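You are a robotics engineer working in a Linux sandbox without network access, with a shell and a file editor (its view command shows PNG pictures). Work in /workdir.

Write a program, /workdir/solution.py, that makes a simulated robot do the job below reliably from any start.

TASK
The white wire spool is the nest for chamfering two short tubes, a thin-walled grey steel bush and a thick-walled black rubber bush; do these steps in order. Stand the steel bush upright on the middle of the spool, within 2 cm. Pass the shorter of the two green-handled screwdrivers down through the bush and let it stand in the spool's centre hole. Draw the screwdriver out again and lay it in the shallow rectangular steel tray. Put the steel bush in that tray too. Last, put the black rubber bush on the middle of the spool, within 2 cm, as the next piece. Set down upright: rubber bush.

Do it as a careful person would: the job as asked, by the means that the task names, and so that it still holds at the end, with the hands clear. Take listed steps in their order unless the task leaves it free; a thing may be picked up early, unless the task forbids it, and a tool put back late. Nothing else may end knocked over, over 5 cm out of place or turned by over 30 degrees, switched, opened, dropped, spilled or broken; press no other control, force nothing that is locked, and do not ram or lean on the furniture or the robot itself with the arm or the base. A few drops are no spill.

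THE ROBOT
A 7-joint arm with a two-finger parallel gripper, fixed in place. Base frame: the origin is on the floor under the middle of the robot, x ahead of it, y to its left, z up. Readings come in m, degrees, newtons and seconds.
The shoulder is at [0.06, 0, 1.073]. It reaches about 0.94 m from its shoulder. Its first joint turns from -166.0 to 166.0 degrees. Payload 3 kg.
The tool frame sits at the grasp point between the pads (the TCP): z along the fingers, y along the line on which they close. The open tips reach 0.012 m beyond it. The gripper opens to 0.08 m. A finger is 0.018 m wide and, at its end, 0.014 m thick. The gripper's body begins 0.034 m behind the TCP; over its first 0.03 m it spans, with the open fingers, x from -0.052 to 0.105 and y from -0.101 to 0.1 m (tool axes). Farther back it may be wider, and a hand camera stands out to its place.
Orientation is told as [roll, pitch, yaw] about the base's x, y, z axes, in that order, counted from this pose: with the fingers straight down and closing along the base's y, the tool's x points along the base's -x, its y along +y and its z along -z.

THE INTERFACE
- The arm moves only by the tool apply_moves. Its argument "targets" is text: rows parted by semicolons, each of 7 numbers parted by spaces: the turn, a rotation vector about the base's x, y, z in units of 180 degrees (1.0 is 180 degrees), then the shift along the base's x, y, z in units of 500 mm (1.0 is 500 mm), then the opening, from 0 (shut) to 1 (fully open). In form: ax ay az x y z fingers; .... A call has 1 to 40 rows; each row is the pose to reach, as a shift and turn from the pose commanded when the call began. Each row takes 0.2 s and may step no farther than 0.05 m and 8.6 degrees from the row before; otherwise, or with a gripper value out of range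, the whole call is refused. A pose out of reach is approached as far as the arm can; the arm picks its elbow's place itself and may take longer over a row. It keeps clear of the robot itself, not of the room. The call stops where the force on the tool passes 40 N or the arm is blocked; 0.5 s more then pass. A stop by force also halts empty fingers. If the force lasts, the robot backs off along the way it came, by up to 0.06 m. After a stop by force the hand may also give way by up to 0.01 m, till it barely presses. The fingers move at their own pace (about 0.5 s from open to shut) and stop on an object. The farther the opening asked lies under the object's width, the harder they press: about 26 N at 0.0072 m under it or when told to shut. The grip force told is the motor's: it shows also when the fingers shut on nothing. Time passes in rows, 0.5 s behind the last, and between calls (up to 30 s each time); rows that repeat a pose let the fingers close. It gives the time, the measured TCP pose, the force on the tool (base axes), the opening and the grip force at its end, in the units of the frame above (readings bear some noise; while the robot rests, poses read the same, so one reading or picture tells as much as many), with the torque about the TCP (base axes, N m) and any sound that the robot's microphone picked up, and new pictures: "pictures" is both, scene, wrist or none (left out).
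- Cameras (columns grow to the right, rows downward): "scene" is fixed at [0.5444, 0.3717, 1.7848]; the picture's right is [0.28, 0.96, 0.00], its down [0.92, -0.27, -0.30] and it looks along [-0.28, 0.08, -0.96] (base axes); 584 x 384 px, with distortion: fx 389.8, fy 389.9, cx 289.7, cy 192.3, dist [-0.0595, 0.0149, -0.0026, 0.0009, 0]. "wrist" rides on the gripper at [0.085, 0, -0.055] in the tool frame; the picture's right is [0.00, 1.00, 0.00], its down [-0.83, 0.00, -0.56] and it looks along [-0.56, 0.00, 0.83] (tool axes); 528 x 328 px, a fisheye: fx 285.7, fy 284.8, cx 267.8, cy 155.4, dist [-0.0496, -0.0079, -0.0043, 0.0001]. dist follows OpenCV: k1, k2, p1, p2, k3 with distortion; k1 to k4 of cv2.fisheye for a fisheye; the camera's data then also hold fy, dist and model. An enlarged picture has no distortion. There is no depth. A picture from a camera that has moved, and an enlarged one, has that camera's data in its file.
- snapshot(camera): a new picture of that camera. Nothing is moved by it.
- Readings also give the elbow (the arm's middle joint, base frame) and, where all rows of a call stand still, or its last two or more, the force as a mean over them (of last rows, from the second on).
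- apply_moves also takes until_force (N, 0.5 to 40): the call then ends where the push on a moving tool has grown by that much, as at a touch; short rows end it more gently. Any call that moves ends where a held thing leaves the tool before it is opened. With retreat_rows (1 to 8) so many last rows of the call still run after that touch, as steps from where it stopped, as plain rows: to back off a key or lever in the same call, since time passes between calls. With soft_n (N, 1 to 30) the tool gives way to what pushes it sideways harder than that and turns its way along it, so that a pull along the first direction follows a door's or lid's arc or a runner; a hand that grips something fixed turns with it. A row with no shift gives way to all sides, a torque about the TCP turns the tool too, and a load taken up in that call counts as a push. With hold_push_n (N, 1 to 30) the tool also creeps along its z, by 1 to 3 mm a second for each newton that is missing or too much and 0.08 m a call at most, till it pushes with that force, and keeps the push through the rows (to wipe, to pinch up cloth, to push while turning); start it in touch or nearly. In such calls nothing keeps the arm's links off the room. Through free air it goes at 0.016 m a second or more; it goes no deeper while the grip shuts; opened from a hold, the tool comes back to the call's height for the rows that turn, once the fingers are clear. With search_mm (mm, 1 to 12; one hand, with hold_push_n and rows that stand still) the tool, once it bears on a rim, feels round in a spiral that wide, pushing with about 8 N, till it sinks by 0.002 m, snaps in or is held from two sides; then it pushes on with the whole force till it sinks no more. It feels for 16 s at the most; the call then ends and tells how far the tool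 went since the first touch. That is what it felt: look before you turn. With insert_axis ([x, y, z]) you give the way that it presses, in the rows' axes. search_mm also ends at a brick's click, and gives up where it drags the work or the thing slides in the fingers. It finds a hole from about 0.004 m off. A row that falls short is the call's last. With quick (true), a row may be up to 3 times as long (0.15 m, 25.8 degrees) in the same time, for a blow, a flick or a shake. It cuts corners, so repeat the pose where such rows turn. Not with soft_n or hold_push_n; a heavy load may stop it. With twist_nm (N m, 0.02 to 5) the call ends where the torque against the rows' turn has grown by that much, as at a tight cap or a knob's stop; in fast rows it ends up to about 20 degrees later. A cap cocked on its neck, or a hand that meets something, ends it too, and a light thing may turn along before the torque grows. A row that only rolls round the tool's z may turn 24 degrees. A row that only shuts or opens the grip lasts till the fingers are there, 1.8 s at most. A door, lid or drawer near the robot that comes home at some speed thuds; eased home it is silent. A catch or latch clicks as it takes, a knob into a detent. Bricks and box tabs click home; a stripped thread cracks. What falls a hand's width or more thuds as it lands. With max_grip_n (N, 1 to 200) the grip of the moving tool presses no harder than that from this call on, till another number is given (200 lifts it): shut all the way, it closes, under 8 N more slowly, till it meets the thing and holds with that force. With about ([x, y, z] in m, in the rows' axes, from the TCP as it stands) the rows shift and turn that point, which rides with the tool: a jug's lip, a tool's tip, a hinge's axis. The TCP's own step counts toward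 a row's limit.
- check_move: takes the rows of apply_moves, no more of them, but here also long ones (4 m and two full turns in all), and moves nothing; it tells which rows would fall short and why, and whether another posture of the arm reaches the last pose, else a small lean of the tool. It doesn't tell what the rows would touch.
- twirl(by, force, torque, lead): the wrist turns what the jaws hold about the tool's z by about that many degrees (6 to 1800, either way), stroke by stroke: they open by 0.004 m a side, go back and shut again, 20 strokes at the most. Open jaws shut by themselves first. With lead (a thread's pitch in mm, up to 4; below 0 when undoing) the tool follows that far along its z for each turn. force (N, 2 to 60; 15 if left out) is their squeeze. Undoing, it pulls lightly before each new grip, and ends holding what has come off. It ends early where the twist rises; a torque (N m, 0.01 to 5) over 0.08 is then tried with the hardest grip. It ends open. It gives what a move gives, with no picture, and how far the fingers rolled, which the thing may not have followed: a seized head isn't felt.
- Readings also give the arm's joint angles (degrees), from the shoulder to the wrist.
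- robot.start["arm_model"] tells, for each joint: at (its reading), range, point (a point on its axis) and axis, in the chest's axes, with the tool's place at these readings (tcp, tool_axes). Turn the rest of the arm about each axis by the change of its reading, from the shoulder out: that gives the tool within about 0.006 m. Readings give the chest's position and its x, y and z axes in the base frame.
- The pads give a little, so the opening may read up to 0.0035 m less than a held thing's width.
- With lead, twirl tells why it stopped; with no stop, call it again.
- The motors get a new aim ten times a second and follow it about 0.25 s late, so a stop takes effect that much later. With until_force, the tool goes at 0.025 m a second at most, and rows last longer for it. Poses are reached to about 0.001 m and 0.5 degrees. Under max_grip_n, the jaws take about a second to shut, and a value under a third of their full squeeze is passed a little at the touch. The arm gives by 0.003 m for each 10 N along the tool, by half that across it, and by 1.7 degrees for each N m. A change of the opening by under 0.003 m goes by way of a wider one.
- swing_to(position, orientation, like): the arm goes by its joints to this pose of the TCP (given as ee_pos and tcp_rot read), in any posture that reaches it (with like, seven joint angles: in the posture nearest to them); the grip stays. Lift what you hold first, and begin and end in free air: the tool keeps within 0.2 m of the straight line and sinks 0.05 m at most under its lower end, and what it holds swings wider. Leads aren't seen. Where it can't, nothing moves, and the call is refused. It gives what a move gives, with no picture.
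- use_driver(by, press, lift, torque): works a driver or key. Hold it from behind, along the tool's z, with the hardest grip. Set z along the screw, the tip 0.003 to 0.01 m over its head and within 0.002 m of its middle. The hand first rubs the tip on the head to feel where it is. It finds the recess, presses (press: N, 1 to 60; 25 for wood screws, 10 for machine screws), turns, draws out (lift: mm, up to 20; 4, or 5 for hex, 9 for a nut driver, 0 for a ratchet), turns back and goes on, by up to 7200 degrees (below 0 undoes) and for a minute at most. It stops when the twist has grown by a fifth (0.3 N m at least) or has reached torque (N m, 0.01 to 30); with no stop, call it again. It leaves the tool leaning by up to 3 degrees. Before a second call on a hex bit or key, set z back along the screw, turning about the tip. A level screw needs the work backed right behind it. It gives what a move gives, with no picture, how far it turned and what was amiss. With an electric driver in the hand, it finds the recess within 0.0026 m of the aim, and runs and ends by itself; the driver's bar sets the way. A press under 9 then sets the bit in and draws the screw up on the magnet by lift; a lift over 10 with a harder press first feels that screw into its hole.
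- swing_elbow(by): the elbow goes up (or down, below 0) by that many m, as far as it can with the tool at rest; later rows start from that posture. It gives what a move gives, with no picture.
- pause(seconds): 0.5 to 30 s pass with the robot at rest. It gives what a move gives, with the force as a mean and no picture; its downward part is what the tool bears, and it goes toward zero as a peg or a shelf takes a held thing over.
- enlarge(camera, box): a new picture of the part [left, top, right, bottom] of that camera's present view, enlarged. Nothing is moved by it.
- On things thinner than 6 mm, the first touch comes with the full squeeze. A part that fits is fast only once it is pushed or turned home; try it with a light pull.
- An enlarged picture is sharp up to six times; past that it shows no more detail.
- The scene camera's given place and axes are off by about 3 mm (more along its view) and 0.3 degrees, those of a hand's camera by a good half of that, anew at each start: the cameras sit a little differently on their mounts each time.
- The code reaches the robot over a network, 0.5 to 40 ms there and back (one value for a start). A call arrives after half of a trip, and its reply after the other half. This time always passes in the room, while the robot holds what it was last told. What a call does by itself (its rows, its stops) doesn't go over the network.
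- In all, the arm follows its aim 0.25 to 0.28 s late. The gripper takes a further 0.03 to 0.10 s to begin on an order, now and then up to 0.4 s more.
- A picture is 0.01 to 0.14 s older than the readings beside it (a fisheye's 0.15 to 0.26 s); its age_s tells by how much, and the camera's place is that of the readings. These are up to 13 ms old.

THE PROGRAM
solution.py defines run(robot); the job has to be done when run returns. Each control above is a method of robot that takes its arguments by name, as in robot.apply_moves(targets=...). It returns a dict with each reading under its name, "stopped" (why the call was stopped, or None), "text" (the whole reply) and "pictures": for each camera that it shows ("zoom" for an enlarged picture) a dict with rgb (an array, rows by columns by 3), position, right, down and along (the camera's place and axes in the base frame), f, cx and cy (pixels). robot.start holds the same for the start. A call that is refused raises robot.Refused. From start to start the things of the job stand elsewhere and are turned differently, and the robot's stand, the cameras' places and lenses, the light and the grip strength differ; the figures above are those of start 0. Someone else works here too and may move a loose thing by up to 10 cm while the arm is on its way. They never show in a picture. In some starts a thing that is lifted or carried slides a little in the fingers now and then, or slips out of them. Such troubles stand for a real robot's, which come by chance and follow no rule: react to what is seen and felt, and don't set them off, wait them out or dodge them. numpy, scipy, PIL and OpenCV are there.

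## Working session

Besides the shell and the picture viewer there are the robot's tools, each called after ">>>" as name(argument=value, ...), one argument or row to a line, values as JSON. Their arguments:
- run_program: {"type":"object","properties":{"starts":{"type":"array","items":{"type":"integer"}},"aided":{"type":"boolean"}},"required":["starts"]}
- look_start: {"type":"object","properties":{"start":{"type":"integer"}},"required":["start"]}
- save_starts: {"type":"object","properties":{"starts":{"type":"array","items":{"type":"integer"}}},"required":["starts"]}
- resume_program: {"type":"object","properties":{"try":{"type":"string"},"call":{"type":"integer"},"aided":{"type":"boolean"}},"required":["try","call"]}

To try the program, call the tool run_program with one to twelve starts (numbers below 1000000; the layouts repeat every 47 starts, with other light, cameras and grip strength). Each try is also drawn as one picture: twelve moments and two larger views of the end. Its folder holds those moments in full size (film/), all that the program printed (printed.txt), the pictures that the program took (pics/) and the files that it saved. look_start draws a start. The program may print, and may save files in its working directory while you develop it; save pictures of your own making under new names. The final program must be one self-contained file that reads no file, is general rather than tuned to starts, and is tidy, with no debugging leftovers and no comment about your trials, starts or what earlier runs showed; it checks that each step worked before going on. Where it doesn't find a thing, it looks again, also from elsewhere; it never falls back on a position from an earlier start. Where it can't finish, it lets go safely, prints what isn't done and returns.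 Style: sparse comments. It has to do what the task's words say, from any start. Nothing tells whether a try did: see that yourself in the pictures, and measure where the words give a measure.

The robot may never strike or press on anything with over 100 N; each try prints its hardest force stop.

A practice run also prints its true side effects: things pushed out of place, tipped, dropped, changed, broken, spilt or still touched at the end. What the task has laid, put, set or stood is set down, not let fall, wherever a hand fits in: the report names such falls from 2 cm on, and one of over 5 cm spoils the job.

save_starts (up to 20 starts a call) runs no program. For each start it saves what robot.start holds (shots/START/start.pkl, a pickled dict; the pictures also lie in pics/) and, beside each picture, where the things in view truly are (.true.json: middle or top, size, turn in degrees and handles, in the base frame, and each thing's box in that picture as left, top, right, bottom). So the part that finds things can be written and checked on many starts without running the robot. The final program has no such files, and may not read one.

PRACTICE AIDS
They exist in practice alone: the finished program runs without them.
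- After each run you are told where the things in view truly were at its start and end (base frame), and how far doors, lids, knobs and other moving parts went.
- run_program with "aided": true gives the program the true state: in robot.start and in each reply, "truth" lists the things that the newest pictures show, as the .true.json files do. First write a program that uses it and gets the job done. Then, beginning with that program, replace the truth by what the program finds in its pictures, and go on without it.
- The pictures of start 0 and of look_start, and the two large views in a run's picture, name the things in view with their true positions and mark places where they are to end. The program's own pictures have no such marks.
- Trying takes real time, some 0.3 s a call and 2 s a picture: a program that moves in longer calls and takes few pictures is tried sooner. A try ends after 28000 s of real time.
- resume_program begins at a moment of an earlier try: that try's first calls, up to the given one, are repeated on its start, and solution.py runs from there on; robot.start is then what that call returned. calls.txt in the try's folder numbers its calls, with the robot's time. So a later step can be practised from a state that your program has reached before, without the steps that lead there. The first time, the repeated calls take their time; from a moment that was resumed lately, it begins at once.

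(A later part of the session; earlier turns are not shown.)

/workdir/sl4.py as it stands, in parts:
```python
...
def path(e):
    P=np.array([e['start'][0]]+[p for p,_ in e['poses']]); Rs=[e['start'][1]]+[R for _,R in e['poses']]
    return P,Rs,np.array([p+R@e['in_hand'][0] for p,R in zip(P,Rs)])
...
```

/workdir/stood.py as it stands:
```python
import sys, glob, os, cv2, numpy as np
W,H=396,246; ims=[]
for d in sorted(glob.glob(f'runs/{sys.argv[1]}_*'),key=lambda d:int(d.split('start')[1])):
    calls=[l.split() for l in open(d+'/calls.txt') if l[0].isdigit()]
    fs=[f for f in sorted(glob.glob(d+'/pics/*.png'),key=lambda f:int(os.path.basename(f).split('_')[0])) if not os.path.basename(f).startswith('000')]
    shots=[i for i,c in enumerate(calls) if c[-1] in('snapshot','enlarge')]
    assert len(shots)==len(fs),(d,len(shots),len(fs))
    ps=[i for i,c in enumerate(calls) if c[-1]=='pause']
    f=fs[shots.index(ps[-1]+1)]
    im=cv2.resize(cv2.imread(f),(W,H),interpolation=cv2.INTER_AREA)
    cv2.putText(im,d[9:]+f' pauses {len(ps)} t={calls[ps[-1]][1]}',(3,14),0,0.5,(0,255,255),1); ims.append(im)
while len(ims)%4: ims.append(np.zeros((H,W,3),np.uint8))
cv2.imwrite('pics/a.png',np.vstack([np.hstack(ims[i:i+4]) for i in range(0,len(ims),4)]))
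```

>>> run_program(
  starts=[318,319,320,321,322,323,324,325,326,327,328,329],
)

```text
start 318: the program ran to its end; ended at 312 s after 246 calls; force stops 0; side effects: none; picture: runs/030_start318/film.png
truly, at the start (base frame, m): steel bush middle [0.021, 0.639, 0.77], turned -60.0 degrees; winding wire spool middle [0.295, 0.506, 0.788], turned 103.0 degrees; short screwdriver middle [0.037, 0.699, 0.77], turned -35.0 degrees; parts tray top [0.465, 0.604, 0.764], turned 127.0 degrees; hard rubber bush middle [0.542, 0.266, 0.773], turned -158.0 degrees
truly, at the end (base frame, m): steel bush middle [0.46, 0.548, 0.774], turned -179.0 degrees; winding wire spool middle [0.295, 0.506, 0.788], turned 103.0 degrees; short screwdriver middle [0.47, 0.603, 0.774], turned -53.0 degrees; parts tray top [0.465, 0.604, 0.764], turned 127.0 degrees; hard rubber bush middle [0.296, 0.507, 0.829], turned -129.0 degrees; parts tray middle [0.465, 0.604, 0.772], turned 127.0 degrees; winding wire middle [0.355, 0.514, 0.772]; plastic tub middle [0.679, 0.523, 0.803], turned 135.0 degrees; slot insulating paper middle [0.645, 0.769, 0.76], its own corners [[0.688, 0.791, 0.76], [0.614, 0.806, 0.76], [0.602, 0.748, 0.76], [0.675, 0.732, 0.76]], 100% lying open; leather wallet middle [0.736, 0.718, 0.774], turned 121.0 degrees; finned motor housing middle [0.62, 0.924, 0.827], turned 135.0 degrees
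truly, parts that move: tare key slides from 0 (shut) to 2 (open) mm: -0 at the start, -0 to -0 on the way, -0 at the end; combination pliers handle turns from 0 (shut) to 32 (open) degrees: 0 at the start, 0 to 0 on the way, 0 at the end
the short screwdriver slipped out of the fingers; trying again
the short screwdriver slipped out of the fingers; trying again
the steel bush slipped out of the fingers; trying again

start 319: the program ran to its end; ended at 242 s after 177 calls; force stops 0; side effects: none; picture: runs/030_start319/film.png
truly, at the start (base frame, m): steel bush middle [0.121, 0.641, 0.77], turned -46.0 degrees; winding wire spool middle [0.327, 0.437, 0.787], turned -36.0 degrees; short screwdriver middle [0.275, 0.667, 0.77], turned 174.0 degrees; parts tray top [0.508, 0.546, 0.764], turned -7.0 degrees; hard rubber bush middle [0.529, 0.233, 0.773], turned -155.0 degrees; winding wire middle [0.221, 0.431, 0.761]
truly, at the end (base frame, m): steel bush middle [0.544, 0.504, 0.774], turned -158.0 degrees; winding wire spool middle [0.327, 0.437, 0.787], turned -36.0 degrees; short screwdriver middle [0.513, 0.546, 0.774], turned 18.0 degrees; parts tray top [0.508, 0.546, 0.764], turned -7.0 degrees; hard rubber bush middle [0.325, 0.437, 0.828], turned -128.0 degrees; parts tray middle [0.508, 0.546, 0.772], turned -7.0 degrees; plastic tub middle [0.75, 0.453, 0.803], turned 135.0 degrees; slot insulating paper middle [0.716, 0.699, 0.76], its own corners [[0.758, 0.72, 0.76], [0.685, 0.736, 0.76], [0.673, 0.677, 0.76], [0.746, 0.662, 0.76]], 100% lying open; leather wallet middle [0.806, 0.647, 0.774], turned 121.0 degrees; winding wire middle [0.221, 0.431, 0.761]; finned motor housing middle [0.691, 0.853, 0.827],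 turned 135.0 degrees
truly, parts that move: combination pliers handle turns from 0 (shut) to 32 (open) degrees: 0 at the start, 0 to 0 on the way, 0 at the end

start 320: the program ran to its end; ended at 274 s after 191 calls; force stops 0; side effects: none; picture: runs/030_start320/film.png
truly, at the start (base frame, m): steel bush middle [0.268, 0.429, 0.77], turned 19.0 degrees; winding wire spool middle [0.413, 0.313, 0.787], turned -56.0 degrees; short screwdriver middle [0.275, 0.538, 0.77], turned -143.0 degrees; parts tray top [0.496, 0.501, 0.764], turned -139.0 degrees; hard rubber bush middle [0.576, 0.264, 0.773], turned -45.0 degrees; winding wire middle [0.337, 0.377, 0.774]
truly, at the end (base frame, m): steel bush middle [0.445, 0.505, 0.774], turned 62.0 degrees; winding wire spool middle [0.413, 0.313, 0.787], turned -56.0 degrees; short screwdriver middle [0.495, 0.468, 0.774], turned -112.0 degrees; parts tray top [0.496, 0.501, 0.764], turned -139.0 degrees; hard rubber bush middle [0.412, 0.312, 0.828], turned -47.0 degrees; parts tray middle [0.496, 0.501, 0.772], turned -139.0 degrees; winding wire middle [0.337, 0.377, 0.774]; plastic tub middle [0.714, 0.417, 0.803], turned 135.0 degrees; slot insulating paper middle [0.68, 0.663, 0.76], its own corners [[0.723, 0.685, 0.76], [0.65, 0.7, 0.76], [0.637, 0.642, 0.76], [0.711, 0.626, 0.76]], 100% lying open; finned motor housing middle [0.655, 0.818, 0.827], turned 135.0 degrees; leather wallet middle [0.771, 0.612, 0.774], turned 121.0 degrees; thin screwdriver middle [0.456, 0.846, 0.766], turned -98.0 degrees
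truly, parts that move: combination pliers handle turns from 0 (shut) to 32 (open) degrees: 0 at the start, 0 to 0 on the way, 0 at the end

start 321: the program ran to its end; ended at 275 s after 200 calls; force stops 0; side effects: none; picture: runs/030_start321/film.png
truly, at the start (base frame, m): steel bush middle [0.223, 0.504, 0.77], turned 153.0 degrees; winding wire spool middle [0.322, 0.445, 0.787], turned 36.0 degrees; short screwdriver middle [-0.017, 0.817, 0.77], turned -133.0 degrees; parts tray top [0.581, 0.631, 0.764], turned -37.0 degrees; hard rubber bush middle [0.455, 0.299, 0.773], turned -43.0 degrees; winding wire middle [0.289, 0.352, 0.74]
truly, at the end (base frame, m): steel bush middle [0.585, 0.581, 0.774], turned 41.0 degrees; winding wire spool middle [0.322, 0.445, 0.787], turned 36.0 degrees; short screwdriver middle [0.58, 0.634, 0.774], turned -12.0 degrees; parts tray top [0.581, 0.631, 0.764], turned -37.0 degrees; hard rubber bush middle [0.321, 0.446, 0.828], turned -13.0 degrees; parts tray middle [0.581, 0.631, 0.772], turned -37.0 degrees; plastic tub middle [0.75, 0.523, 0.803], turned 135.0 degrees; slot insulating paper middle [0.716, 0.769, 0.76], its own corners [[0.758, 0.791, 0.76], [0.685, 0.806, 0.76], [0.673, 0.748, 0.76], [0.746, 0.732, 0.76]], 100% lying open; leather wallet middle [0.806, 0.718, 0.774], turned 121.0 degrees; finned motor housing middle [0.691, 0.924, 0.827], turned 135.0 degrees; winding wire middle [0.289, 0.352, 0.74]; thin screwdriver middle [0.491, 0.952, 0.766], turned -98.0 degrees
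truly, parts that move: tare key slides from 0 (shut) to 2 (open) mm: -0 at the start, -0 to -0 on the way, -0 at the end; combination pliers handle turns from 0 (shut) to 32 (open) degrees: 0 at the start, 0 to 0 on the way, 0 at the end

start 322: the program ran to its end; ended at 247 s after 188 calls; force stops 0; side effects: none; picture: runs/030_start322/film.png
truly, at the start (base frame, m): steel bush middle [0.18, 0.733, 0.77], turned -83.0 degrees; winding wire spool middle [0.328, 0.457, 0.787], turned 147.0 degrees; short screwdriver middle [0.123, 0.611, 0.77], turned 158.0 degrees; parts tray top [0.484, 0.679, 0.764], turned -51.0 degrees; hard rubber bush middle [0.473, 0.327, 0.773], turned 144.0 degrees; winding wire middle [0.445, 0.44, 0.777]
truly, at the end (base frame, m): steel bush middle [0.487, 0.732, 0.774], turned 9.0 degrees; winding wire spool middle [0.328, 0.457, 0.787], turned 147.0 degrees; short screwdriver middle [0.497, 0.659, 0.774], turned -26.0 degrees; parts tray top [0.484, 0.679, 0.764], turned -51.0 degrees; parts tray middle [0.484, 0.679, 0.772], turned -51.0 degrees; winding wire middle [0.445, 0.44, 0.777]; slot insulating paper middle [0.68, 0.734, 0.76], its own corners [[0.723, 0.756, 0.76], [0.65, 0.771, 0.76], [0.637, 0.712, 0.76], [0.711, 0.697, 0.76]], 100% lying open; finned motor housing middle [0.655, 0.888, 0.827], turned 135.0 degrees; thin screwdriver middle [0.456, 0.917, 0.766], turned -98.0 degrees; plastic tub middle [0.714, 0.488, 0.803], turned 135.0 degrees; leather wallet middle [0.771, 0.683, 0.774], turned 121.0 degrees; hexagonal pot middle [0.409, 0.996, 0.78], turned 141.0 degrees; combination pliers handle middle [0.291, 1.009, 0.767], turned to 0.0 degrees (shut 0.0, open 32.0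); combination pliers middle [0.274, 1.0, 0.767], turned -99.0 degrees; grey fan top cover middle [0.167, 0.976, 0.833], turned 175.0 degrees; grey fan stator middle [0.167, 0.976, 0.853], turned 175.0 degrees
truly, parts that move: combination pliers handle turns from 0 (shut) to 32 (open) degrees: 0 at the start, 0 to 0 on the way, 0 at the end

start 323: the program ran to its end; ended at 252 s after 193 calls; force stops 0; side effects: none; picture: runs/030_start323/film.png
truly, at the start (base frame, m): steel bush middle [0.607, 0.202, 0.77], turned 173.0 degrees; winding wire spool middle [0.545, 0.105, 0.788], turned 94.0 degrees; short screwdriver middle [0.679, 0.307, 0.77], turned 32.0 degrees; parts tray top [0.818, 0.079, 0.764], turned 103.0 degrees; hard rubber bush middle [0.584, -0.058, 0.773], turned -9.0 degrees; plastic tub middle [0.85, -0.21, 0.803], turned 90.0 degrees
truly, at the end (base frame, m): steel bush middle [0.772, 0.099, 0.774], turned 94.0 degrees; winding wire spool middle [0.545, 0.106, 0.788], turned 94.0 degrees; short screwdriver middle [0.819, 0.076, 0.774], turned -78.0 degrees; parts tray top [0.818, 0.079, 0.764], turned 103.0 degrees; hard rubber bush middle [0.544, 0.105, 0.829], turned 19.0 degrees; parts tray middle [0.818, 0.079, 0.772], turned 103.0 degrees; winding wire middle [0.584, 0.112, 0.768]; slot insulating paper middle [1.0, -0.012, 0.76], its own corners [[1.046, -0.027, 0.76], [1.005, 0.036, 0.76], [0.954, 0.003, 0.76], [0.995, -0.059, 0.76]], 100% lying open; finned motor housing middle [1.092, 0.115, 0.827], turned 90.0 degrees; plastic tub middle [0.85, -0.21, 0.803], turned 90.0 degrees; thin screwdriver middle [0.971, 0.276, 0.766], turned -143.0 degrees; leather wallet middle [1.028, -0.112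, 0.774], turned 76.0 degrees; hexagonal pot middle [0.993, 0.365, 0.78], turned 96.0 degrees
truly, parts that move: combination pliers handle turns from 0 (shut) to 32 (open) degrees: 0 at the start, 0 to 0 on the way, 0 at the end

start 324: the program ran to its end; ended at 232 s after 173 calls; force stops 0; side effects: none; picture: runs/030_start324/film.png
truly, at the start (base frame, m): steel bush middle [0.657, 0.119, 0.77], turned 46.0 degrees; winding wire spool middle [0.519, 0.267, 0.788], turned 111.0 degrees; short screwdriver middle [0.558, 0.513, 0.77], turned -66.0 degrees; parts tray top [0.816, 0.121, 0.764], turned -177.0 degrees; hard rubber bush middle [0.625, -0.042, 0.773], turned -73.0 degrees
truly, at the end (base frame, m): steel bush middle [0.785, 0.071, 0.774], turned 108.0 degrees; winding wire spool middle [0.519, 0.267, 0.788], turned 111.0 degrees; short screwdriver middle [0.818, 0.114, 0.774], turned 4.0 degrees; parts tray top [0.816, 0.121, 0.764], turned -177.0 degrees; hard rubber bush middle [0.52, 0.268, 0.829], turned -28.0 degrees; parts tray middle [0.816, 0.121, 0.772], turned -177.0 degrees; winding wire middle [0.578, 0.262, 0.767]; slot insulating paper middle [1.0, 0.038, 0.76], its own corners [[1.046, 0.023, 0.76], [1.005, 0.086, 0.76], [0.954, 0.053, 0.76], [0.995, -0.009, 0.76]], 100% lying open; plastic tub middle [0.85, -0.16, 0.803], turned 90.0 degrees; finned motor housing middle [1.092, 0.165, 0.827], turned 90.0 degrees; leather wallet middle [1.028, -0.062, 0.774], turned 76.0 degrees; thin screwdriver middle [0.971, 0.326, 0.766], turned -143.0 degrees; hexagonal pot middle [0.993, 0.415, 0.78], turned 96.0 degrees
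truly, parts that move: combination pliers handle turns from 0 (shut) to 32 (open) degrees: 0 at the start, 0 to 0 on the way, 0 at the end; tare key slides from 0 (shut) to 2 (open) mm: -0 at the start, -0 to -0 on the way, -0 at the end

start 325: the program ran to its end; ended at 252 s after 181 calls; force stops 0; side effects: none; picture: runs/030_start325/film.png
truly, at the start (base frame, m): steel bush middle [0.246, 0.686, 0.77], turned -37.0 degrees; winding wire spool middle [0.357, 0.527, 0.788], turned 98.0 degrees; short screwdriver middle [0.156, 0.605, 0.77], turned -163.0 degrees; parts tray top [0.448, 0.712, 0.764], turned 150.0 degrees; hard rubber bush middle [0.356, 0.376, 0.773], turned -75.0 degrees; winding wire middle [0.417, 0.526, 0.768]
truly, at the end (base frame, m): steel bush middle [0.456, 0.662, 0.774], turned -142.0 degrees; winding wire spool middle [0.357, 0.527, 0.788], turned 98.0 degrees; short screwdriver middle [0.447, 0.718, 0.774], turned -4.0 degrees; parts tray top [0.448, 0.712, 0.764], turned 150.0 degrees; hard rubber bush middle [0.356, 0.528, 0.829], turned -75.0 degrees; parts tray middle [0.448, 0.712, 0.772], turned 150.0 degrees; winding wire middle [0.417, 0.526, 0.768]; slot insulating paper middle [0.716, 0.769, 0.76], its own corners [[0.758, 0.791, 0.76], [0.685, 0.806, 0.76], [0.673, 0.748, 0.76], [0.746, 0.732, 0.76]], 100% lying open; plastic tub middle [0.75, 0.523, 0.803], turned 135.0 degrees; finned motor housing middle [0.691, 0.924, 0.827], turned 135.0 degrees; thin screwdriver middle [0.491, 0.952, 0.766], turned -98.0 degrees; leather wallet middle [0.806, 0.718, 0.774], turned 121.0 degrees; hexagonal pot middle [0.444, 1.031, 0.78], turned 141.0 degrees
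truly, parts that move: combination pliers handle turns from 0 (shut) to 32 (open) degrees: 0 at the start, 0 to 0 on the way, 0 at the end

start 326: the program ran to its end; ended at 276 s after 201 calls; force stops 0; side effects: none; picture: runs/030_start326/film.png
truly, at the start (base frame, m): steel bush middle [0.647, 0.291, 0.77], turned -21.0 degrees; winding wire spool middle [0.505, 0.195, 0.787], turned 120.0 degrees; short screwdriver middle [0.52, 0.614, 0.77], turned 144.0 degrees; parts tray top [0.832, 0.103, 0.764], turned -171.0 degrees; hard rubber bush middle [0.623, -0.091, 0.773], turned 75.0 degrees; plastic tub middle [0.85, -0.16, 0.803], turned 90.0 degrees; winding wire middle [0.607, 0.159, 0.775]
truly, at the end (base frame, m): steel bush middle [0.763, 0.087, 0.774], turned -12.0 degrees; winding wire spool middle [0.505, 0.195, 0.787], turned 120.0 degrees; short screwdriver middle [0.858, 0.103, 0.774], turned 10.0 degrees; parts tray top [0.832, 0.103, 0.764], turned -171.0 degrees; hard rubber bush middle [0.504, 0.193, 0.828], turned 99.0 degrees; parts tray middle [0.832, 0.103, 0.772], turned -171.0 degrees; winding wire middle [0.607, 0.159, 0.775]; plastic tub middle [0.85, -0.16, 0.803], turned 90.0 degrees; slot insulating paper middle [1.0, 0.038, 0.76], its own corners [[1.046, 0.023, 0.76], [1.005, 0.086, 0.76], [0.955, 0.053, 0.76], [0.995, -0.01, 0.76]], 100% lying open; finned motor housing middle [1.092, 0.165, 0.827], turned 90.0 degrees; leather wallet middle [1.028, -0.062, 0.774], turned 76.0 degrees; thin screwdriver middle [0.971, 0.326, 0.766], turned -143.0 degrees
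truly, parts that move: combination pliers handle turns from 0 (shut) to 32 (open) degrees: 0 at the start, 0 to 0 on the way, 0 at the end; tare key slides from 0 (shut) to 2 (open) mm: -0 at the start, -0 to -0 on the way, -0 at the end
the short screwdriver slipped out of the fingers; trying again

start 327: the program ran to its end; ended at 293 s after 197 calls; force stops 0; side effects: none; picture: runs/030_start327/film.png
truly, at the start (base frame, m): steel bush middle [0.219, 0.639, 0.77], turned -55.0 degrees; winding wire spool middle [0.088, 0.576, 0.787], turned -99.0 degrees; short screwdriver middle [-0.039, 0.741, 0.77], turned -176.0 degrees; parts tray top [0.397, 0.65, 0.764], turned -136.0 degrees; hard rubber bush middle [0.303, 0.371, 0.773], turned 28.0 degrees; plastic tub middle [0.643, 0.488, 0.803], turned 135.0 degrees
truly, at the end (base frame, m): steel bush middle [0.451, 0.645, 0.774], turned 4.0 degrees; winding wire spool middle [0.088, 0.576, 0.787], turned -99.0 degrees; short screwdriver middle [0.398, 0.647, 0.774], turned 69.0 degrees; parts tray top [0.397, 0.65, 0.764], turned -136.0 degrees; hard rubber bush middle [0.088, 0.576, 0.828], turned 44.0 degrees; parts tray middle [0.397, 0.65, 0.772], turned -136.0 degrees; slot insulating paper middle [0.609, 0.734, 0.76], its own corners [[0.652, 0.756, 0.76], [0.579, 0.771, 0.76], [0.567, 0.712, 0.76], [0.64, 0.697, 0.76]], 100% lying open; plastic tub middle [0.643, 0.488, 0.803], turned 135.0 degrees; finned motor housing middle [0.585, 0.888, 0.827], turned 135.0 degrees; leather wallet middle [0.7, 0.683, 0.774], turned 121.0 degrees; thin screwdriver middle [0.385, 0.917, 0.766], turned -98.0 degrees; hexagonal pot middle [0.338, 0.996, 0.78], turned 141.0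 degrees; winding wire middle [0.061, 0.698, 0.776]
truly, parts that move: combination pliers handle turns from 0 (shut) to 32 (open) degrees: 0 at the start, 0 to 0 on the way, 0 at the end; tare key slides from 0 (shut) to 2 (open) mm: -0 at the start, -0 to -0 on the way, -0 at the end

start 328: the program ran to its end; ended at 315 s after 234 calls; force stops 0; side effects: none; picture: runs/030_start328/film.png
truly, at the start (base frame, m): steel bush middle [0.252, 0.402, 0.77], turned 16.0 degrees; winding wire spool middle [0.357, 0.286, 0.787], turned 24.0 degrees; short screwdriver middle [0.097, 0.566, 0.77], turned -68.0 degrees; parts tray top [0.567, 0.484, 0.764], turned 49.0 degrees; hard rubber bush middle [0.581, 0.209, 0.773], turned 146.0 degrees; winding wire middle [0.307, 0.202, 0.74]
truly, at the end (base frame, m): steel bush middle [0.515, 0.483, 0.774], turned -128.0 degrees; winding wire spool middle [0.357, 0.286, 0.787], turned 24.0 degrees; short screwdriver middle [0.571, 0.483, 0.774], turned 49.0 degrees; parts tray top [0.567, 0.484, 0.764], turned 49.0 degrees; hard rubber bush middle [0.357, 0.287, 0.828], turned 161.0 degrees; parts tray middle [0.567, 0.484, 0.772], turned 49.0 degrees; plastic tub middle [0.714, 0.417, 0.803], turned 135.0 degrees; slot insulating paper middle [0.68, 0.663, 0.76], its own corners [[0.723, 0.685, 0.76], [0.65, 0.7, 0.76], [0.637, 0.642, 0.76], [0.711, 0.626, 0.76]], 100% lying open; leather wallet middle [0.771, 0.612, 0.774], turned 121.0 degrees; finned motor housing middle [0.655, 0.818, 0.827], turned 135.0 degrees; winding wire middle [0.307, 0.202, 0.74]
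truly, parts that move: combination pliers handle turns from 0 (shut) to 32 (open) degrees: 0 at the start, 0 to 0 on the way, 0 at the end
the steel bush slipped out of the fingers; trying again
the steel bush slipped out of the fingers; trying again

start 329: the program ran to its end; ended at 360 s after 277 calls; force stops 0; side effects: none; picture: runs/030_start329/film.png
truly, at the start (base frame, m): steel bush middle [0.121, 0.771, 0.77], turned -105.0 degrees; winding wire spool middle [0.343, 0.432, 0.787], turned -9.0 degrees; short screwdriver middle [0.016, 0.673, 0.77], turned -6.0 degrees; parts tray top [0.502, 0.639, 0.764], turned 156.0 degrees; hard rubber bush middle [0.561, 0.319, 0.773], turned 148.0 degrees; winding wire middle [0.251, 0.38, 0.76]
truly, at the end (base frame, m): steel bush middle [0.519, 0.589, 0.774], turned 172.0 degrees; winding wire spool middle [0.343, 0.432, 0.787], turned -9.0 degrees; short screwdriver middle [0.526, 0.625, 0.774], turned 0.0 degrees; parts tray top [0.502, 0.639, 0.764], turned 156.0 degrees; hard rubber bush middle [0.343, 0.432, 0.828], turned 178.0 degrees; parts tray middle [0.502, 0.639, 0.772], turned 156.0 degrees; plastic tub middle [0.714, 0.488, 0.803], turned 135.0 degrees; slot insulating paper middle [0.68, 0.734, 0.76], its own corners [[0.723, 0.756, 0.76], [0.65, 0.771, 0.76], [0.637, 0.712, 0.76], [0.711, 0.697, 0.76]], 100% lying open; leather wallet middle [0.771, 0.683, 0.774], turned 121.0 degrees; finned motor housing middle [0.655, 0.888, 0.827], turned 135.0 degrees; winding wire middle [0.251, 0.38, 0.76]; thin screwdriver middle [0.456, 0.917, 0.766], turned -98.0 degrees
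truly, parts that move: tare key slides from 0 (shut) to 2 (open) mm: -0 at the start, -0 to -0 on the way, -0 at the end; combination pliers handle turns from 0 (shut) to 32 (open) degrees: 0 at the start, 0 to 0 on the way, 0 at the end
the short screwdriver slipped out of the fingers; trying again
the short screwdriver slipped out of the fingers; trying again
the screwdriver did not go through the bush into the hole; trying again
```

```bash
cd /workdir && python stood.py 030 && cp pics/a.png pics/stood030.png && cat > lastrub.py <<'E'
# the last pictures of a run (rubber on the spool, then the tray)
import sys,glob,os,cv2,numpy as np
rows=[]
for run in sys.argv[1:]:
    fs=sorted(glob.glob(f'runs/{run}/pics/*wrist*.png'),key=lambda f:int(os.path.basename(f).split('_')[0]))[-4:]
    rows.append(np.hstack([cv2.putText(cv2.resize(cv2.imread(f),(396,246)),run+' '+os.path.basename(f),(3,14),0,.45,(0,255,255),1) for f in fs]))
cv2.imwrite('pics/b.png',np.vstack(rows))
E
python lastrub.py 030_start322 030_start329 030_start318
```

```text
(no output)
```

View /workdir/pics/stood030.png

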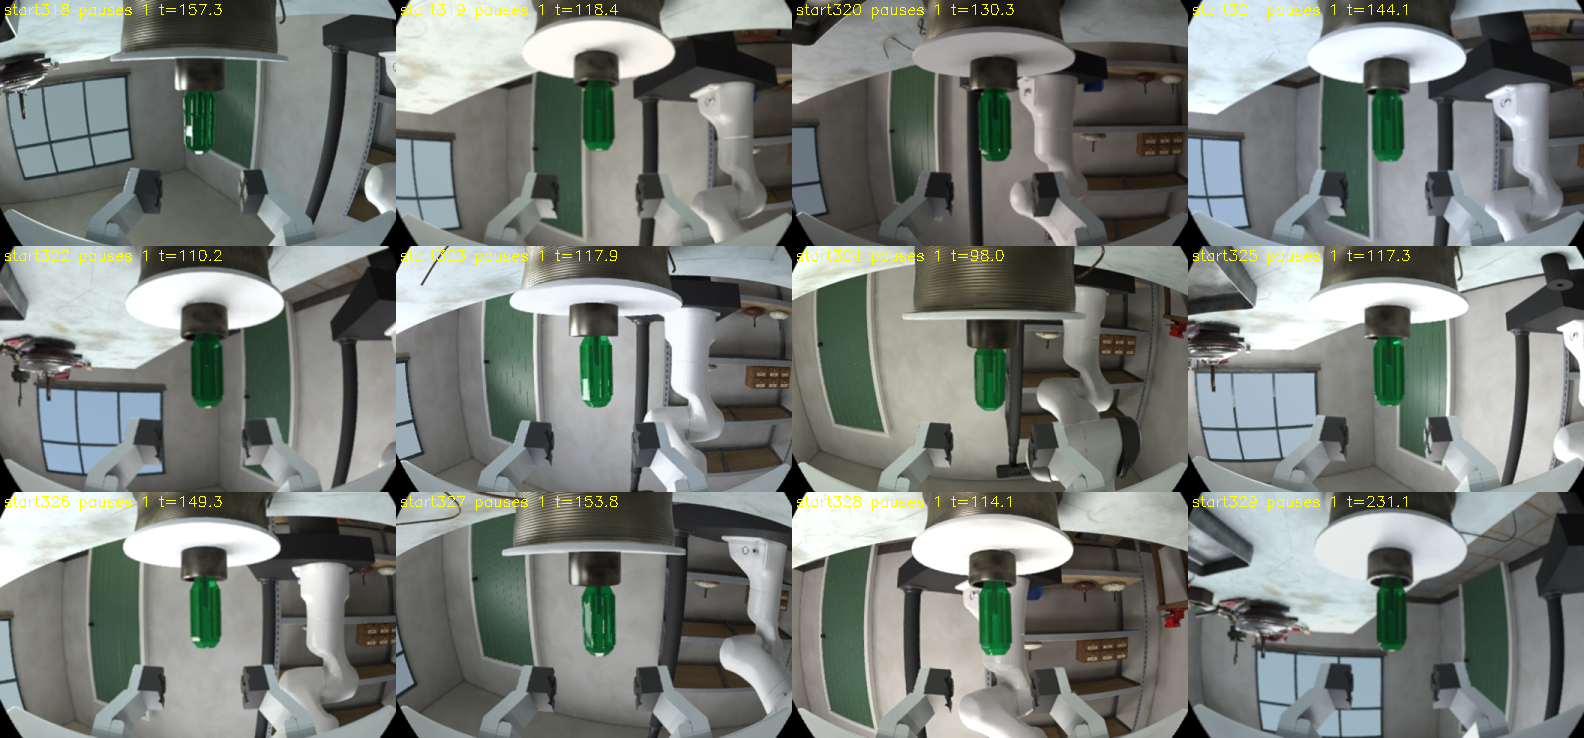

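View /workdir/pics/b.png

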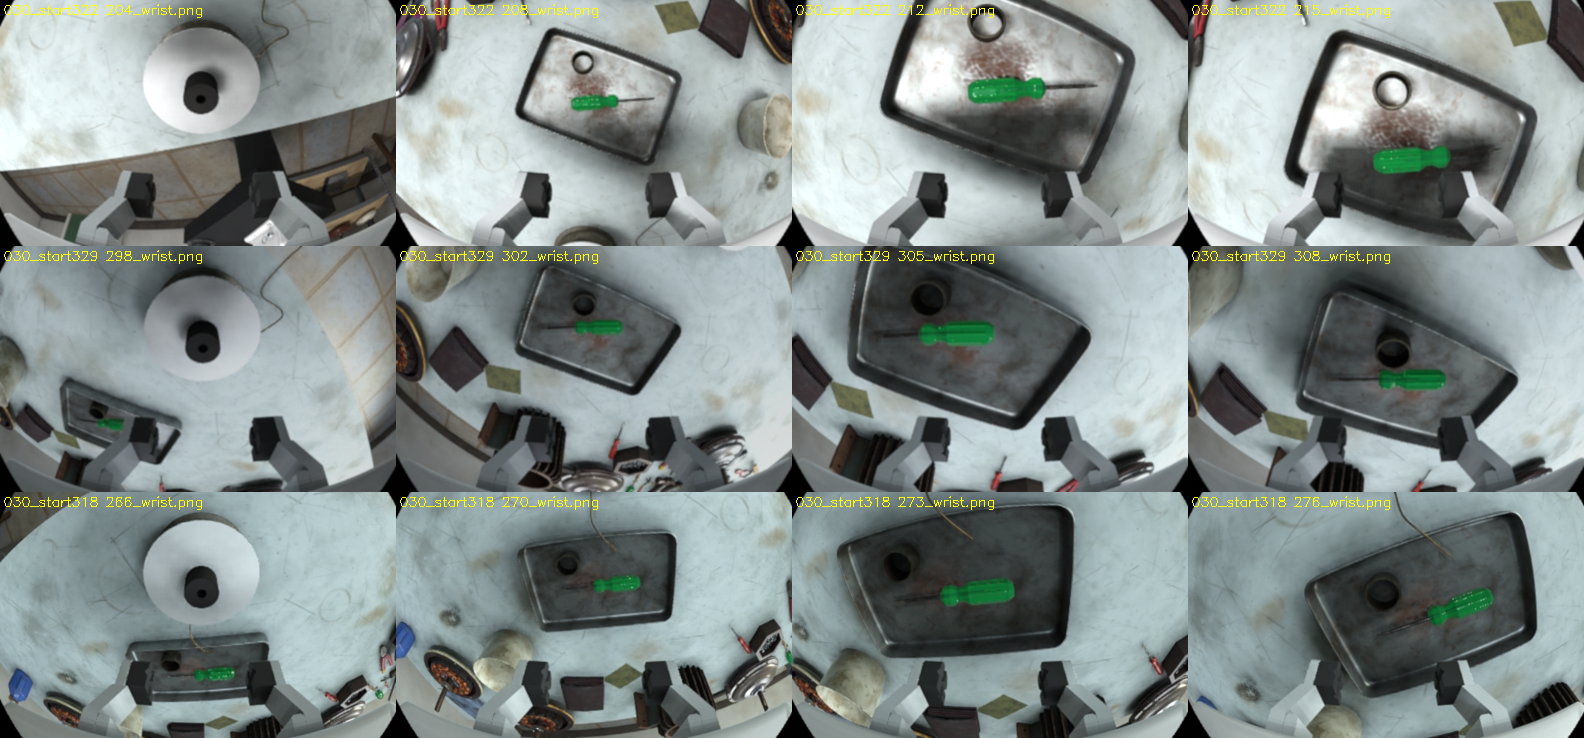

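>>> run_program(
  starts=[330,331,332,333,334,335,336,337,338,339,340,341],
)

```text
start 330: the program ran to its end; ended at 254 s after 193 calls; force stops 0; side effects: none; picture: runs/031_start330/film.png
truly, at the start (base frame, m): steel bush middle [0.634, 0.164, 0.77], turned -46.0 degrees; winding wire spool middle [0.517, 0.212, 0.788], turned 0.0 degrees; short screwdriver middle [0.533, 0.474, 0.77], turned 115.0 degrees; parts tray top [0.781, 0.119, 0.764], turned 2.0 degrees; hard rubber bush middle [0.407, 0.016, 0.773], turned 24.0 degrees; winding wire middle [0.532, 0.278, 0.77]
truly, at the end (base frame, m): steel bush middle [0.746, 0.082, 0.774], turned -103.0 degrees; winding wire spool middle [0.517, 0.212, 0.788], turned 0.0 degrees; short screwdriver middle [0.78, 0.121, 0.774], turned 2.0 degrees; parts tray top [0.781, 0.119, 0.764], turned 2.0 degrees; hard rubber bush middle [0.518, 0.212, 0.829], turned 53.0 degrees; parts tray middle [0.781, 0.119, 0.772], turned 2.0 degrees; slot insulating paper middle [0.95, -0.012, 0.76], its own corners [[0.996, -0.027, 0.76], [0.955, 0.036, 0.76], [0.904, 0.003, 0.76], [0.945, -0.06, 0.76]], 100% lying open; finned motor housing middle [1.042, 0.115, 0.827], turned 90.0 degrees; plastic tub middle [0.8, -0.21, 0.803], turned 90.0 degrees; winding wire middle [0.532, 0.278, 0.77]; leather wallet middle [0.978, -0.112, 0.774], turned 76.0 degrees; thin screwdriver middle [0.921, 0.276, 0.766], turned -143.0 degrees; hexagonal pot middle [0.943, 0.365, 0.78], turned 96.0 degrees
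truly, parts that move: combination pliers handle turns from 0 (shut) to 32 (open) degrees: 0 at the start, 0 to 0 on the way, 0 at the end; tare key slides from 0 (shut) to 2 (open) mm: -0 at the start, -0 to -0 on the way, -0 at the end

start 331: the program ran to its end; ended at 276 s after 201 calls; force stops 0; side effects: none; picture: runs/031_start331/film.png
truly, at the start (base frame, m): steel bush middle [0.214, 0.63, 0.77], turned 165.0 degrees; winding wire spool middle [0.33, 0.53, 0.787], turned -78.0 degrees; short screwdriver middle [0.043, 0.788, 0.77], turned -48.0 degrees; parts tray top [0.417, 0.72, 0.764], turned -44.0 degrees; hard rubber bush middle [0.569, 0.313, 0.773], turned -126.0 degrees
truly, at the end (base frame, m): steel bush middle [0.415, 0.771, 0.774], turned -89.0 degrees; winding wire spool middle [0.33, 0.53, 0.787], turned -78.0 degrees; short screwdriver middle [0.434, 0.699, 0.774], turned -19.0 degrees; parts tray top [0.417, 0.72, 0.764], turned -44.0 degrees; hard rubber bush middle [0.33, 0.531, 0.828], turned -97.0 degrees; parts tray middle [0.417, 0.72, 0.772], turned -44.0 degrees; winding wire middle [0.292, 0.661, 0.775]; slot insulating paper middle [0.645, 0.769, 0.76], its own corners [[0.688, 0.791, 0.76], [0.614, 0.806, 0.76], [0.602, 0.748, 0.76], [0.675, 0.732, 0.76]], 100% lying open; finned motor housing middle [0.62, 0.924, 0.827], turned 135.0 degrees; thin screwdriver middle [0.421, 0.952, 0.766], turned -98.0 degrees; hexagonal pot middle [0.373, 1.031, 0.78], turned 141.0 degrees; plastic tub middle [0.679, 0.523, 0.803], turned 135.0 degrees; leather wallet middle [0.736, 0.718, 0.774], turned 121.0 degrees; combination pliers handle middle [0.256, 1.044, 0.767], turned to 0.0 degrees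 (shut 0.0, open 32.0); combination pliers middle [0.238, 1.035, 0.767], turned -99.0 degrees; grey fan top cover middle [0.132, 1.011, 0.833], turned 175.0 degrees
truly, parts that move: combination pliers handle turns from 0 (shut) to 32 (open) degrees: 0 at the start, 0 to 0 on the way, 0 at the end; tare key slides from 0 (shut) to 2 (open) mm: -0 at the start, -0 to -0 on the way, -0 at the end

start 332: the program ran to its end; ended at 259 s after 179 calls; force stops 0; side effects: none; picture: runs/031_start332/film.png
truly, at the start (base frame, m): steel bush middle [0.572, 0.555, 0.77], turned 160.0 degrees; winding wire spool middle [0.45, 0.02, 0.788], turned 64.0 degrees; short screwdriver middle [0.445, 0.489, 0.77], turned -23.0 degrees; parts tray top [0.774, 0.077, 0.764], turned -83.0 degrees; hard rubber bush middle [0.621, 0.048, 0.773], turned 1.0 degrees; winding wire middle [0.5, -0.015, 0.767]
truly, at the end (base frame, m): steel bush middle [0.812, 0.119, 0.774], turned 13.0 degrees; winding wire spool middle [0.45, 0.02, 0.788], turned 64.0 degrees; short screwdriver middle [0.777, 0.078, 0.774], turned -58.0 degrees; parts tray top [0.774, 0.077, 0.764], turned -83.0 degrees; hard rubber bush middle [0.448, 0.021, 0.829], turned 1.0 degrees; parts tray middle [0.774, 0.077, 0.772], turned -83.0 degrees; slot insulating paper middle [0.95, 0.088, 0.76], its own corners [[0.996, 0.073, 0.76], [0.955, 0.136, 0.76], [0.904, 0.103, 0.76], [0.945, 0.04, 0.76]], 100% lying open; plastic tub middle [0.8, -0.11, 0.803], turned 90.0 degrees; finned motor housing middle [1.042, 0.215, 0.827], turned 90.0 degrees; leather wallet middle [0.978, -0.012, 0.774], turned 76.0 degrees; thin screwdriver middle [0.921, 0.376, 0.766], turned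 -143.0 degrees; winding wire middle [0.5, -0.015, 0.767]; hexagonal pot middle [0.943, 0.465, 0.78], turned 96.0 degrees; burnt fan stator middle [1.06, -0.17, 0.837], turned 110.0 degrees; burnt fan bottom cover middle [1.06, -0.17, 0.778], turned 110.0 degrees
truly, parts that move: combination pliers handle turns from 0 (shut) to 32 (open) degrees: 0 at the start, 0 to 0 on the way, 0 at the end; tare key slides from 0 (shut) to 2 (open) mm: -0 at the start, -0 to -0 on the way, -0 at the end

start 333: the program ran to its end; ended at 268 s after 205 calls; force stops 0; side effects: none; picture: runs/031_start333/film.png
truly, at the start (base frame, m): steel bush middle [0.221, 0.693, 0.77], turned 141.0 degrees; winding wire spool middle [0.39, 0.495, 0.787], turned -156.0 degrees; short screwdriver middle [0.322, 0.658, 0.77], turned 52.0 degrees; parts tray top [0.573, 0.663, 0.764], turned 35.0 degrees; hard rubber bush middle [0.492, 0.346, 0.773], turned -19.0 degrees
truly, at the end (base frame, m): steel bush middle [0.52, 0.674, 0.774], turned -2.0 degrees; winding wire spool middle [0.39, 0.495, 0.787], turned -156.0 degrees; short screwdriver middle [0.569, 0.666, 0.774], turned 60.0 degrees; parts tray top [0.573, 0.663, 0.764], turned 35.0 degrees; hard rubber bush middle [0.388, 0.495, 0.828], turned 10.0 degrees; parts tray middle [0.573, 0.663, 0.772], turned 35.0 degrees; winding wire middle [0.441, 0.591, 0.777]; plastic tub middle [0.75, 0.523, 0.803], turned 135.0 degrees; slot insulating paper middle [0.716, 0.769, 0.76], its own corners [[0.758, 0.791, 0.76], [0.685, 0.806, 0.76], [0.673, 0.748, 0.76], [0.746, 0.732, 0.76]], 100% lying open; leather wallet middle [0.806, 0.718, 0.774], turned 121.0 degrees; finned motor housing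 middle [0.691, 0.924, 0.827], turned 135.0 degrees; thin screwdriver middle [0.491, 0.952, 0.766], turned -98.0 degrees
truly, parts that move: combination pliers handle turns from 0 (shut) to 32 (open) degrees: 0 at the start, 0 to 0 on the way, 0 at the end

start 334: the program ran to its end; ended at 299 s after 234 calls; force stops 0; side effects: none; picture: runs/031_start334/film.png
truly, at the start (base frame, m): steel bush middle [0.109, 0.662, 0.77], turned 158.0 degrees; winding wire spool middle [0.328, 0.615, 0.787], turned 165.0 degrees; short screwdriver middle [-0.003, 0.714, 0.77], turned -159.0 degrees; parts tray top [0.521, 0.675, 0.764], turned -53.0 degrees; hard rubber bush middle [0.461, 0.52, 0.773], turned 95.0 degrees; winding wire middle [0.41, 0.673, 0.78]
truly, at the end (base frame, m): steel bush middle [0.514, 0.627, 0.774], turned 36.0 degrees; winding wire spool middle [0.328, 0.615, 0.787], turned 165.0 degrees; short screwdriver middle [0.522, 0.676, 0.774], turned -3.0 degrees; parts tray top [0.521, 0.675, 0.764], turned -53.0 degrees; hard rubber bush middle [0.328, 0.616, 0.828], turned 108.0 degrees; parts tray middle [0.521, 0.675, 0.772], turned -53.0 degrees; winding wire middle [0.41, 0.673, 0.78]; plastic tub middle [0.679, 0.523, 0.803], turned 135.0 degrees; slot insulating paper middle [0.645, 0.769, 0.76], its own corners [[0.688, 0.791, 0.76], [0.614, 0.806, 0.76], [0.602, 0.748, 0.76], [0.675, 0.732, 0.76]], 100% lying open; leather wallet middle [0.736, 0.718, 0.774], turned 121.0 degrees; finned motor housing middle [0.62, 0.924, 0.827], turned 135.0 degrees; thin screwdriver middle [0.421, 0.952, 0.766], turned -98.0 degrees; burnt fan stator middle [0.905, 0.665, 0.837], turned 155.0 degrees
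truly, parts that move: combination pliers handle turns from 0 (shut) to 32 (open) degrees: 0 at the start, 0 to 0 on the way, 0 at the end
the short screwdriver slipped out of the fingers; trying again

start 335: the program ran to its end; ended at 339 s after 262 calls; force stops 0; side effects: none; picture: runs/031_start335/film.png
truly, at the start (base frame, m): steel bush middle [0.303, 0.552, 0.77], turned -35.0 degrees; winding wire spool middle [0.257, 0.445, 0.787], turned -168.0 degrees; short screwdriver middle [0.215, 0.607, 0.77], turned 78.0 degrees; parts tray top [0.539, 0.629, 0.764], turned 47.0 degrees; hard rubber bush middle [0.472, 0.22, 0.773], turned -156.0 degrees; winding wire middle [0.32, 0.529, 0.78]
truly, at the end (base frame, m): steel bush middle [0.545, 0.576, 0.774], turned -137.0 degrees; winding wire spool middle [0.257, 0.445, 0.787], turned -168.0 degrees; short screwdriver middle [0.538, 0.629, 0.774], turned 46.0 degrees; parts tray top [0.539, 0.629, 0.764], turned 47.0 degrees; hard rubber bush middle [0.259, 0.445, 0.828], turned -112.0 degrees; parts tray middle [0.539, 0.629, 0.772], turned 47.0 degrees; winding wire middle [0.316, 0.534, 0.775]; plastic tub middle [0.75, 0.453, 0.803], turned 135.0 degrees; slot insulating paper middle [0.716, 0.699, 0.76], its own corners [[0.758, 0.72, 0.76], [0.685, 0.736, 0.76], [0.673, 0.677, 0.76], [0.746, 0.662, 0.76]], 100% lying open; finned motor housing middle [0.691, 0.853, 0.827], turned 135.0 degrees; leather wallet middle [0.806, 0.647, 0.774], turned 121.0 degrees; thin screwdriver middle [0.491, 0.882, 0.766], turned -98.0 degrees
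truly, parts that move: combination pliers handle turns from 0 (shut) to 32 (open) degrees: 0 at the start, 0 to 0 on the way, 0 at the end

start 336: the program ran to its end; ended at 273 s after 219 calls; force stops 0; side effects: none; picture: runs/031_start336/film.png
truly, at the start (base frame, m): steel bush middle [0.141, 0.788, 0.77], turned 64.0 degrees; winding wire spool middle [0.376, 0.506, 0.787], turned -29.0 degrees; short screwdriver middle [0.185, 0.536, 0.77], turned -34.0 degrees; parts tray top [0.557, 0.615, 0.764], turned 99.0 degrees; hard rubber bush middle [0.566, 0.358, 0.773], turned -155.0 degrees
truly, at the end (base frame, m): steel bush middle [0.517, 0.639, 0.774], turned -18.0 degrees; winding wire spool middle [0.376, 0.506, 0.787], turned -29.0 degrees; short screwdriver middle [0.562, 0.618, 0.774], turned 74.0 degrees; parts tray top [0.557, 0.615, 0.764], turned 99.0 degrees; hard rubber bush middle [0.376, 0.504, 0.828], turned -125.0 degrees; parts tray middle [0.557, 0.615, 0.772], turned 99.0 degrees; slot insulating paper middle [0.751, 0.734, 0.76], its own corners [[0.794, 0.756, 0.76], [0.72, 0.771, 0.76], [0.708, 0.712, 0.76], [0.781, 0.697, 0.76]], 100% lying open; finned motor housing middle [0.726, 0.888, 0.827], turned 135.0 degrees; winding wire middle [0.272, 0.488, 0.762]; plastic tub middle [0.785, 0.488, 0.803], turned 135.0 degrees; thin screwdriver middle [0.527, 0.917, 0.766], turned -98.0 degrees; leather wallet middle [0.842, 0.683, 0.774], turned 121.0 degrees; hexagonal pot middle [0.479, 0.996, 0.78], turned 141.0 degrees
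truly, parts that move: combination pliers handle turns from 0 (shut) to 32 (open) degrees: 0 at the start, 0 to 0 on the way, 0 at the end; tare key slides from 0 (shut) to 2 (open) mm: -0 at the start, -0 to -0 on the way, -0 at the end
the steel bush slipped out of the fingers; trying again
the steel bush slipped out of the fingers; trying again

start 337: the program ran to its end; ended at 251 s after 199 calls; force stops 0; side effects: none; picture: runs/031_start337/film.png
truly, at the start (base frame, m): steel bush middle [0.246, 0.666, 0.77], turned -42.0 degrees; winding wire spool middle [0.282, 0.493, 0.787], turned -150.0 degrees; short screwdriver middle [0.012, 0.583, 0.77], turned -18.0 degrees; parts tray top [0.522, 0.457, 0.764], turned 40.0 degrees; hard rubber bush middle [0.575, 0.322, 0.773], turned -51.0 degrees; parts tray middle [0.522, 0.457, 0.772], turned 40.0 degrees
truly, at the end (base frame, m): steel bush middle [0.524, 0.405, 0.774], turned -160.0 degrees; winding wire spool middle [0.282, 0.493, 0.787], turned -150.0 degrees; short screwdriver middle [0.526, 0.459, 0.774], turned 40.0 degrees; parts tray top [0.522, 0.457, 0.764], turned 40.0 degrees; hard rubber bush middle [0.282, 0.492, 0.828], turned -19.0 degrees; parts tray middle [0.522, 0.457, 0.772], turned 40.0 degrees; plastic tub middle [0.714, 0.417, 0.803], turned 135.0 degrees; winding wire middle [0.325, 0.595, 0.776]; slot insulating paper middle [0.68, 0.663, 0.76], its own corners [[0.723, 0.685, 0.76], [0.65, 0.7, 0.76], [0.637, 0.642, 0.76], [0.711, 0.626, 0.76]], 100% lying open; leather wallet middle [0.771, 0.612, 0.774], turned 121.0 degrees
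truly, parts that move: combination pliers handle turns from 0 (shut) to 32 (open) degrees: 0 at the start, 0 to 0 on the way, 0 at the end

start 338: the program ran to its end; ended at 238 s after 173 calls; force stops 0; side effects: none; picture: runs/031_start338/film.png
truly, at the start (base frame, m): steel bush middle [0.676, 0.49, 0.77], turned -95.0 degrees; winding wire spool middle [0.656, 0.069, 0.787], turned -176.0 degrees; short screwdriver middle [0.516, 0.584, 0.77], turned 69.0 degrees; parts tray top [0.756, 0.274, 0.764], turned 33.0 degrees; hard rubber bush middle [0.55, 0.137, 0.773], turned 118.0 degrees
truly, at the end (base frame, m): steel bush middle [0.749, 0.22, 0.775], turned -156.0 degrees; winding wire spool middle [0.656, 0.069, 0.787], turned -176.0 degrees; short screwdriver middle [0.76, 0.271, 0.774], turned 9.0 degrees; parts tray top [0.756, 0.274, 0.764], turned 33.0 degrees; hard rubber bush middle [0.656, 0.069, 0.828], turned 101.0 degrees; winding wire middle [0.734, 0.143, 0.778]; parts tray middle [0.756, 0.274, 0.772], turned 33.0 degrees; slot insulating paper middle [1.05, 0.088, 0.76], its own corners [[1.096, 0.073, 0.76], [1.055, 0.136, 0.76], [1.004, 0.103, 0.76], [1.045, 0.04, 0.76]], 100% lying open; plastic tub middle [0.9, -0.11, 0.803], turned 90.0 degrees; thin screwdriver middle [1.021, 0.376, 0.766], turned -143.0 degrees; finned motor housing middle [1.142, 0.215, 0.827], turned 90.0 degrees; hexagonal pot middle [1.043, 0.465, 0.78], turned 96.0 degrees
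truly, parts that move: combination pliers handle turns from 0 (shut) to 32 (open) degrees: 0 at the start, 0 to 0 on the way, 0 at the end

start 339: the program ran to its end; ended at 358 s after 248 calls; force stops 0; side effects: none; picture: runs/031_start339/film.png
truly, at the start (base frame, m): steel bush middle [0.237, 0.689, 0.77], turned -155.0 degrees; winding wire spool middle [0.261, 0.518, 0.787], turned -56.0 degrees; short screwdriver middle [0.217, 0.759, 0.77], turned -128.0 degrees; parts tray top [0.566, 0.636, 0.764], turned 135.0 degrees; hard rubber bush middle [0.461, 0.499, 0.773], turned -7.0 degrees
truly, at the end (base frame, m): steel bush middle [0.567, 0.582, 0.774], turned 85.0 degrees; winding wire spool middle [0.261, 0.518, 0.787], turned -56.0 degrees; short screwdriver middle [0.571, 0.636, 0.774], turned -18.0 degrees; parts tray top [0.566, 0.636, 0.764], turned 135.0 degrees; hard rubber bush middle [0.26, 0.519, 0.828], turned 8.0 degrees; parts tray middle [0.566, 0.636, 0.772], turned 135.0 degrees; plastic tub middle [0.75, 0.523, 0.803], turned 135.0 degrees; slot insulating paper middle [0.716, 0.769, 0.76], its own corners [[0.758, 0.791, 0.76], [0.685, 0.806, 0.76], [0.673, 0.748, 0.76], [0.746, 0.732, 0.76]], 100% lying open; leather wallet middle [0.806, 0.718, 0.774], turned 121.0 degrees; rewound fan stator middle [0.955, 0.389, 0.837], turned -155.0 degrees; rewound fan bottom cover middle [0.955, 0.389, 0.778], turned -155.0 degrees; finned motor housing middle [0.691, 0.924, 0.827], turned 135.0 degrees
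truly, parts that move: combination pliers handle turns from 0 (shut) to 32 (open) degrees: 0 at the start, 0 to 0 on the way, 0 at the end
the short screwdriver slipped out of the fingers; trying again

start 340: the program ran to its end; ended at 241 s after 174 calls; force stops 0; side effects: none; picture: runs/031_start340/film.png
truly, at the start (base frame, m): steel bush middle [0.221, 0.626, 0.77], turned -25.0 degrees; winding wire spool middle [0.349, 0.416, 0.787], turned -43.0 degrees; short screwdriver middle [0.344, 0.563, 0.77], turned -36.0 degrees; parts tray top [0.428, 0.739, 0.764], turned 138.0 degrees; hard rubber bush middle [0.445, 0.474, 0.773], turned 101.0 degrees; winding wire middle [0.245, 0.426, 0.755]; parts tray middle [0.428, 0.739, 0.772], turned 138.0 degrees
truly, at the end (base frame, m): steel bush middle [0.478, 0.745, 0.774], turned 145.0 degrees; winding wire spool middle [0.349, 0.416, 0.787], turned -43.0 degrees; short screwdriver middle [0.409, 0.721, 0.774], turned 139.0 degrees; parts tray top [0.428, 0.739, 0.764], turned 138.0 degrees; hard rubber bush middle [0.349, 0.418, 0.828], turned 116.0 degrees; parts tray middle [0.428, 0.739, 0.772], turned 138.0 degrees; finned motor housing middle [0.691, 0.924, 0.827], turned 135.0 degrees; slot insulating paper middle [0.716, 0.769, 0.76], its own corners [[0.758, 0.791, 0.76], [0.685, 0.806, 0.76], [0.673, 0.748, 0.76], [0.746, 0.732, 0.76]], 100% lying open; thin screwdriver middle [0.491, 0.952, 0.766], turned -98.0 degrees; hexagonal pot middle [0.444, 1.031, 0.78], turned 141.0 degrees; plastic tub middle [0.75, 0.523, 0.803], turned 135.0 degrees; leather wallet middle [0.806, 0.718, 0.774], turned 121.0 degrees; combination pliers handle middle [0.327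, 1.044, 0.767], turned to 0.0 degrees (shut 0.0, open 32.0); winding wire middle [0.245, 0.426, 0.755]; grey fan top cover middle [0.202, 1.011, 0.833], turned 175.0 degrees; combination pliers middle [0.309, 1.035, 0.767], turned -99.0 degrees
truly, parts that move: combination pliers handle turns from 0 (shut) to 32 (open) degrees: 0 at the start, 0 to 0 on the way, 0 at the end

start 341: the program ran to its end; ended at 369 s after 287 calls; force stops 0; side effects: none; picture: runs/031_start341/film.png
truly, at the start (base frame, m): steel bush middle [0.247, 0.579, 0.77], turned -50.0 degrees; winding wire spool middle [0.32, 0.424, 0.787], turned 1.0 degrees; short screwdriver middle [0.211, 0.677, 0.77], turned -24.0 degrees; parts tray top [0.602, 0.58, 0.764], turned -35.0 degrees; hard rubber bush middle [0.544, 0.381, 0.773], turned -120.0 degrees; winding wire middle [0.239, 0.357, 0.757]
truly, at the end (base frame, m): steel bush middle [0.609, 0.53, 0.774], turned -53.0 degrees; winding wire spool middle [0.32, 0.424, 0.787], turned 1.0 degrees; short screwdriver middle [0.603, 0.583, 0.774], turned -10.0 degrees; parts tray top [0.602, 0.58, 0.764], turned -35.0 degrees; hard rubber bush middle [0.321, 0.423, 0.828], turned -104.0 degrees; parts tray middle [0.602, 0.58, 0.772], turned -35.0 degrees; plastic tub middle [0.75, 0.453, 0.803], turned 135.0 degrees; slot insulating paper middle [0.716, 0.699, 0.76], its own corners [[0.758, 0.72, 0.76], [0.685, 0.736, 0.76], [0.673, 0.677, 0.76], [0.746, 0.662, 0.76]], 100% lying open; leather wallet middle [0.806, 0.647, 0.774], turned 121.0 degrees; finned motor housing middle [0.691, 0.853, 0.827], turned 135.0 degrees; burnt fan stator middle [0.976, 0.594, 0.837], turned 155.0 degrees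; burnt fan bottom cover middle [0.976, 0.594, 0.778], turned 155.0 degrees
truly, parts that move: combination pliers handle turns from 0 (shut) to 32 (open) degrees: 0 at the start, 0 to 0 on the way, 0 at the end
the short screwdriver slipped out of the fingers; trying again
the short screwdriver slipped out of the fingers; trying again
the short screwdriver slipped out of the fingers; trying again
the steel bush slipped out of the fingers; trying again
```

```bash
cd /workdir && python stood.py 031 && cp pics/a.png pics/stood031.png
```

```text
(no output)
```

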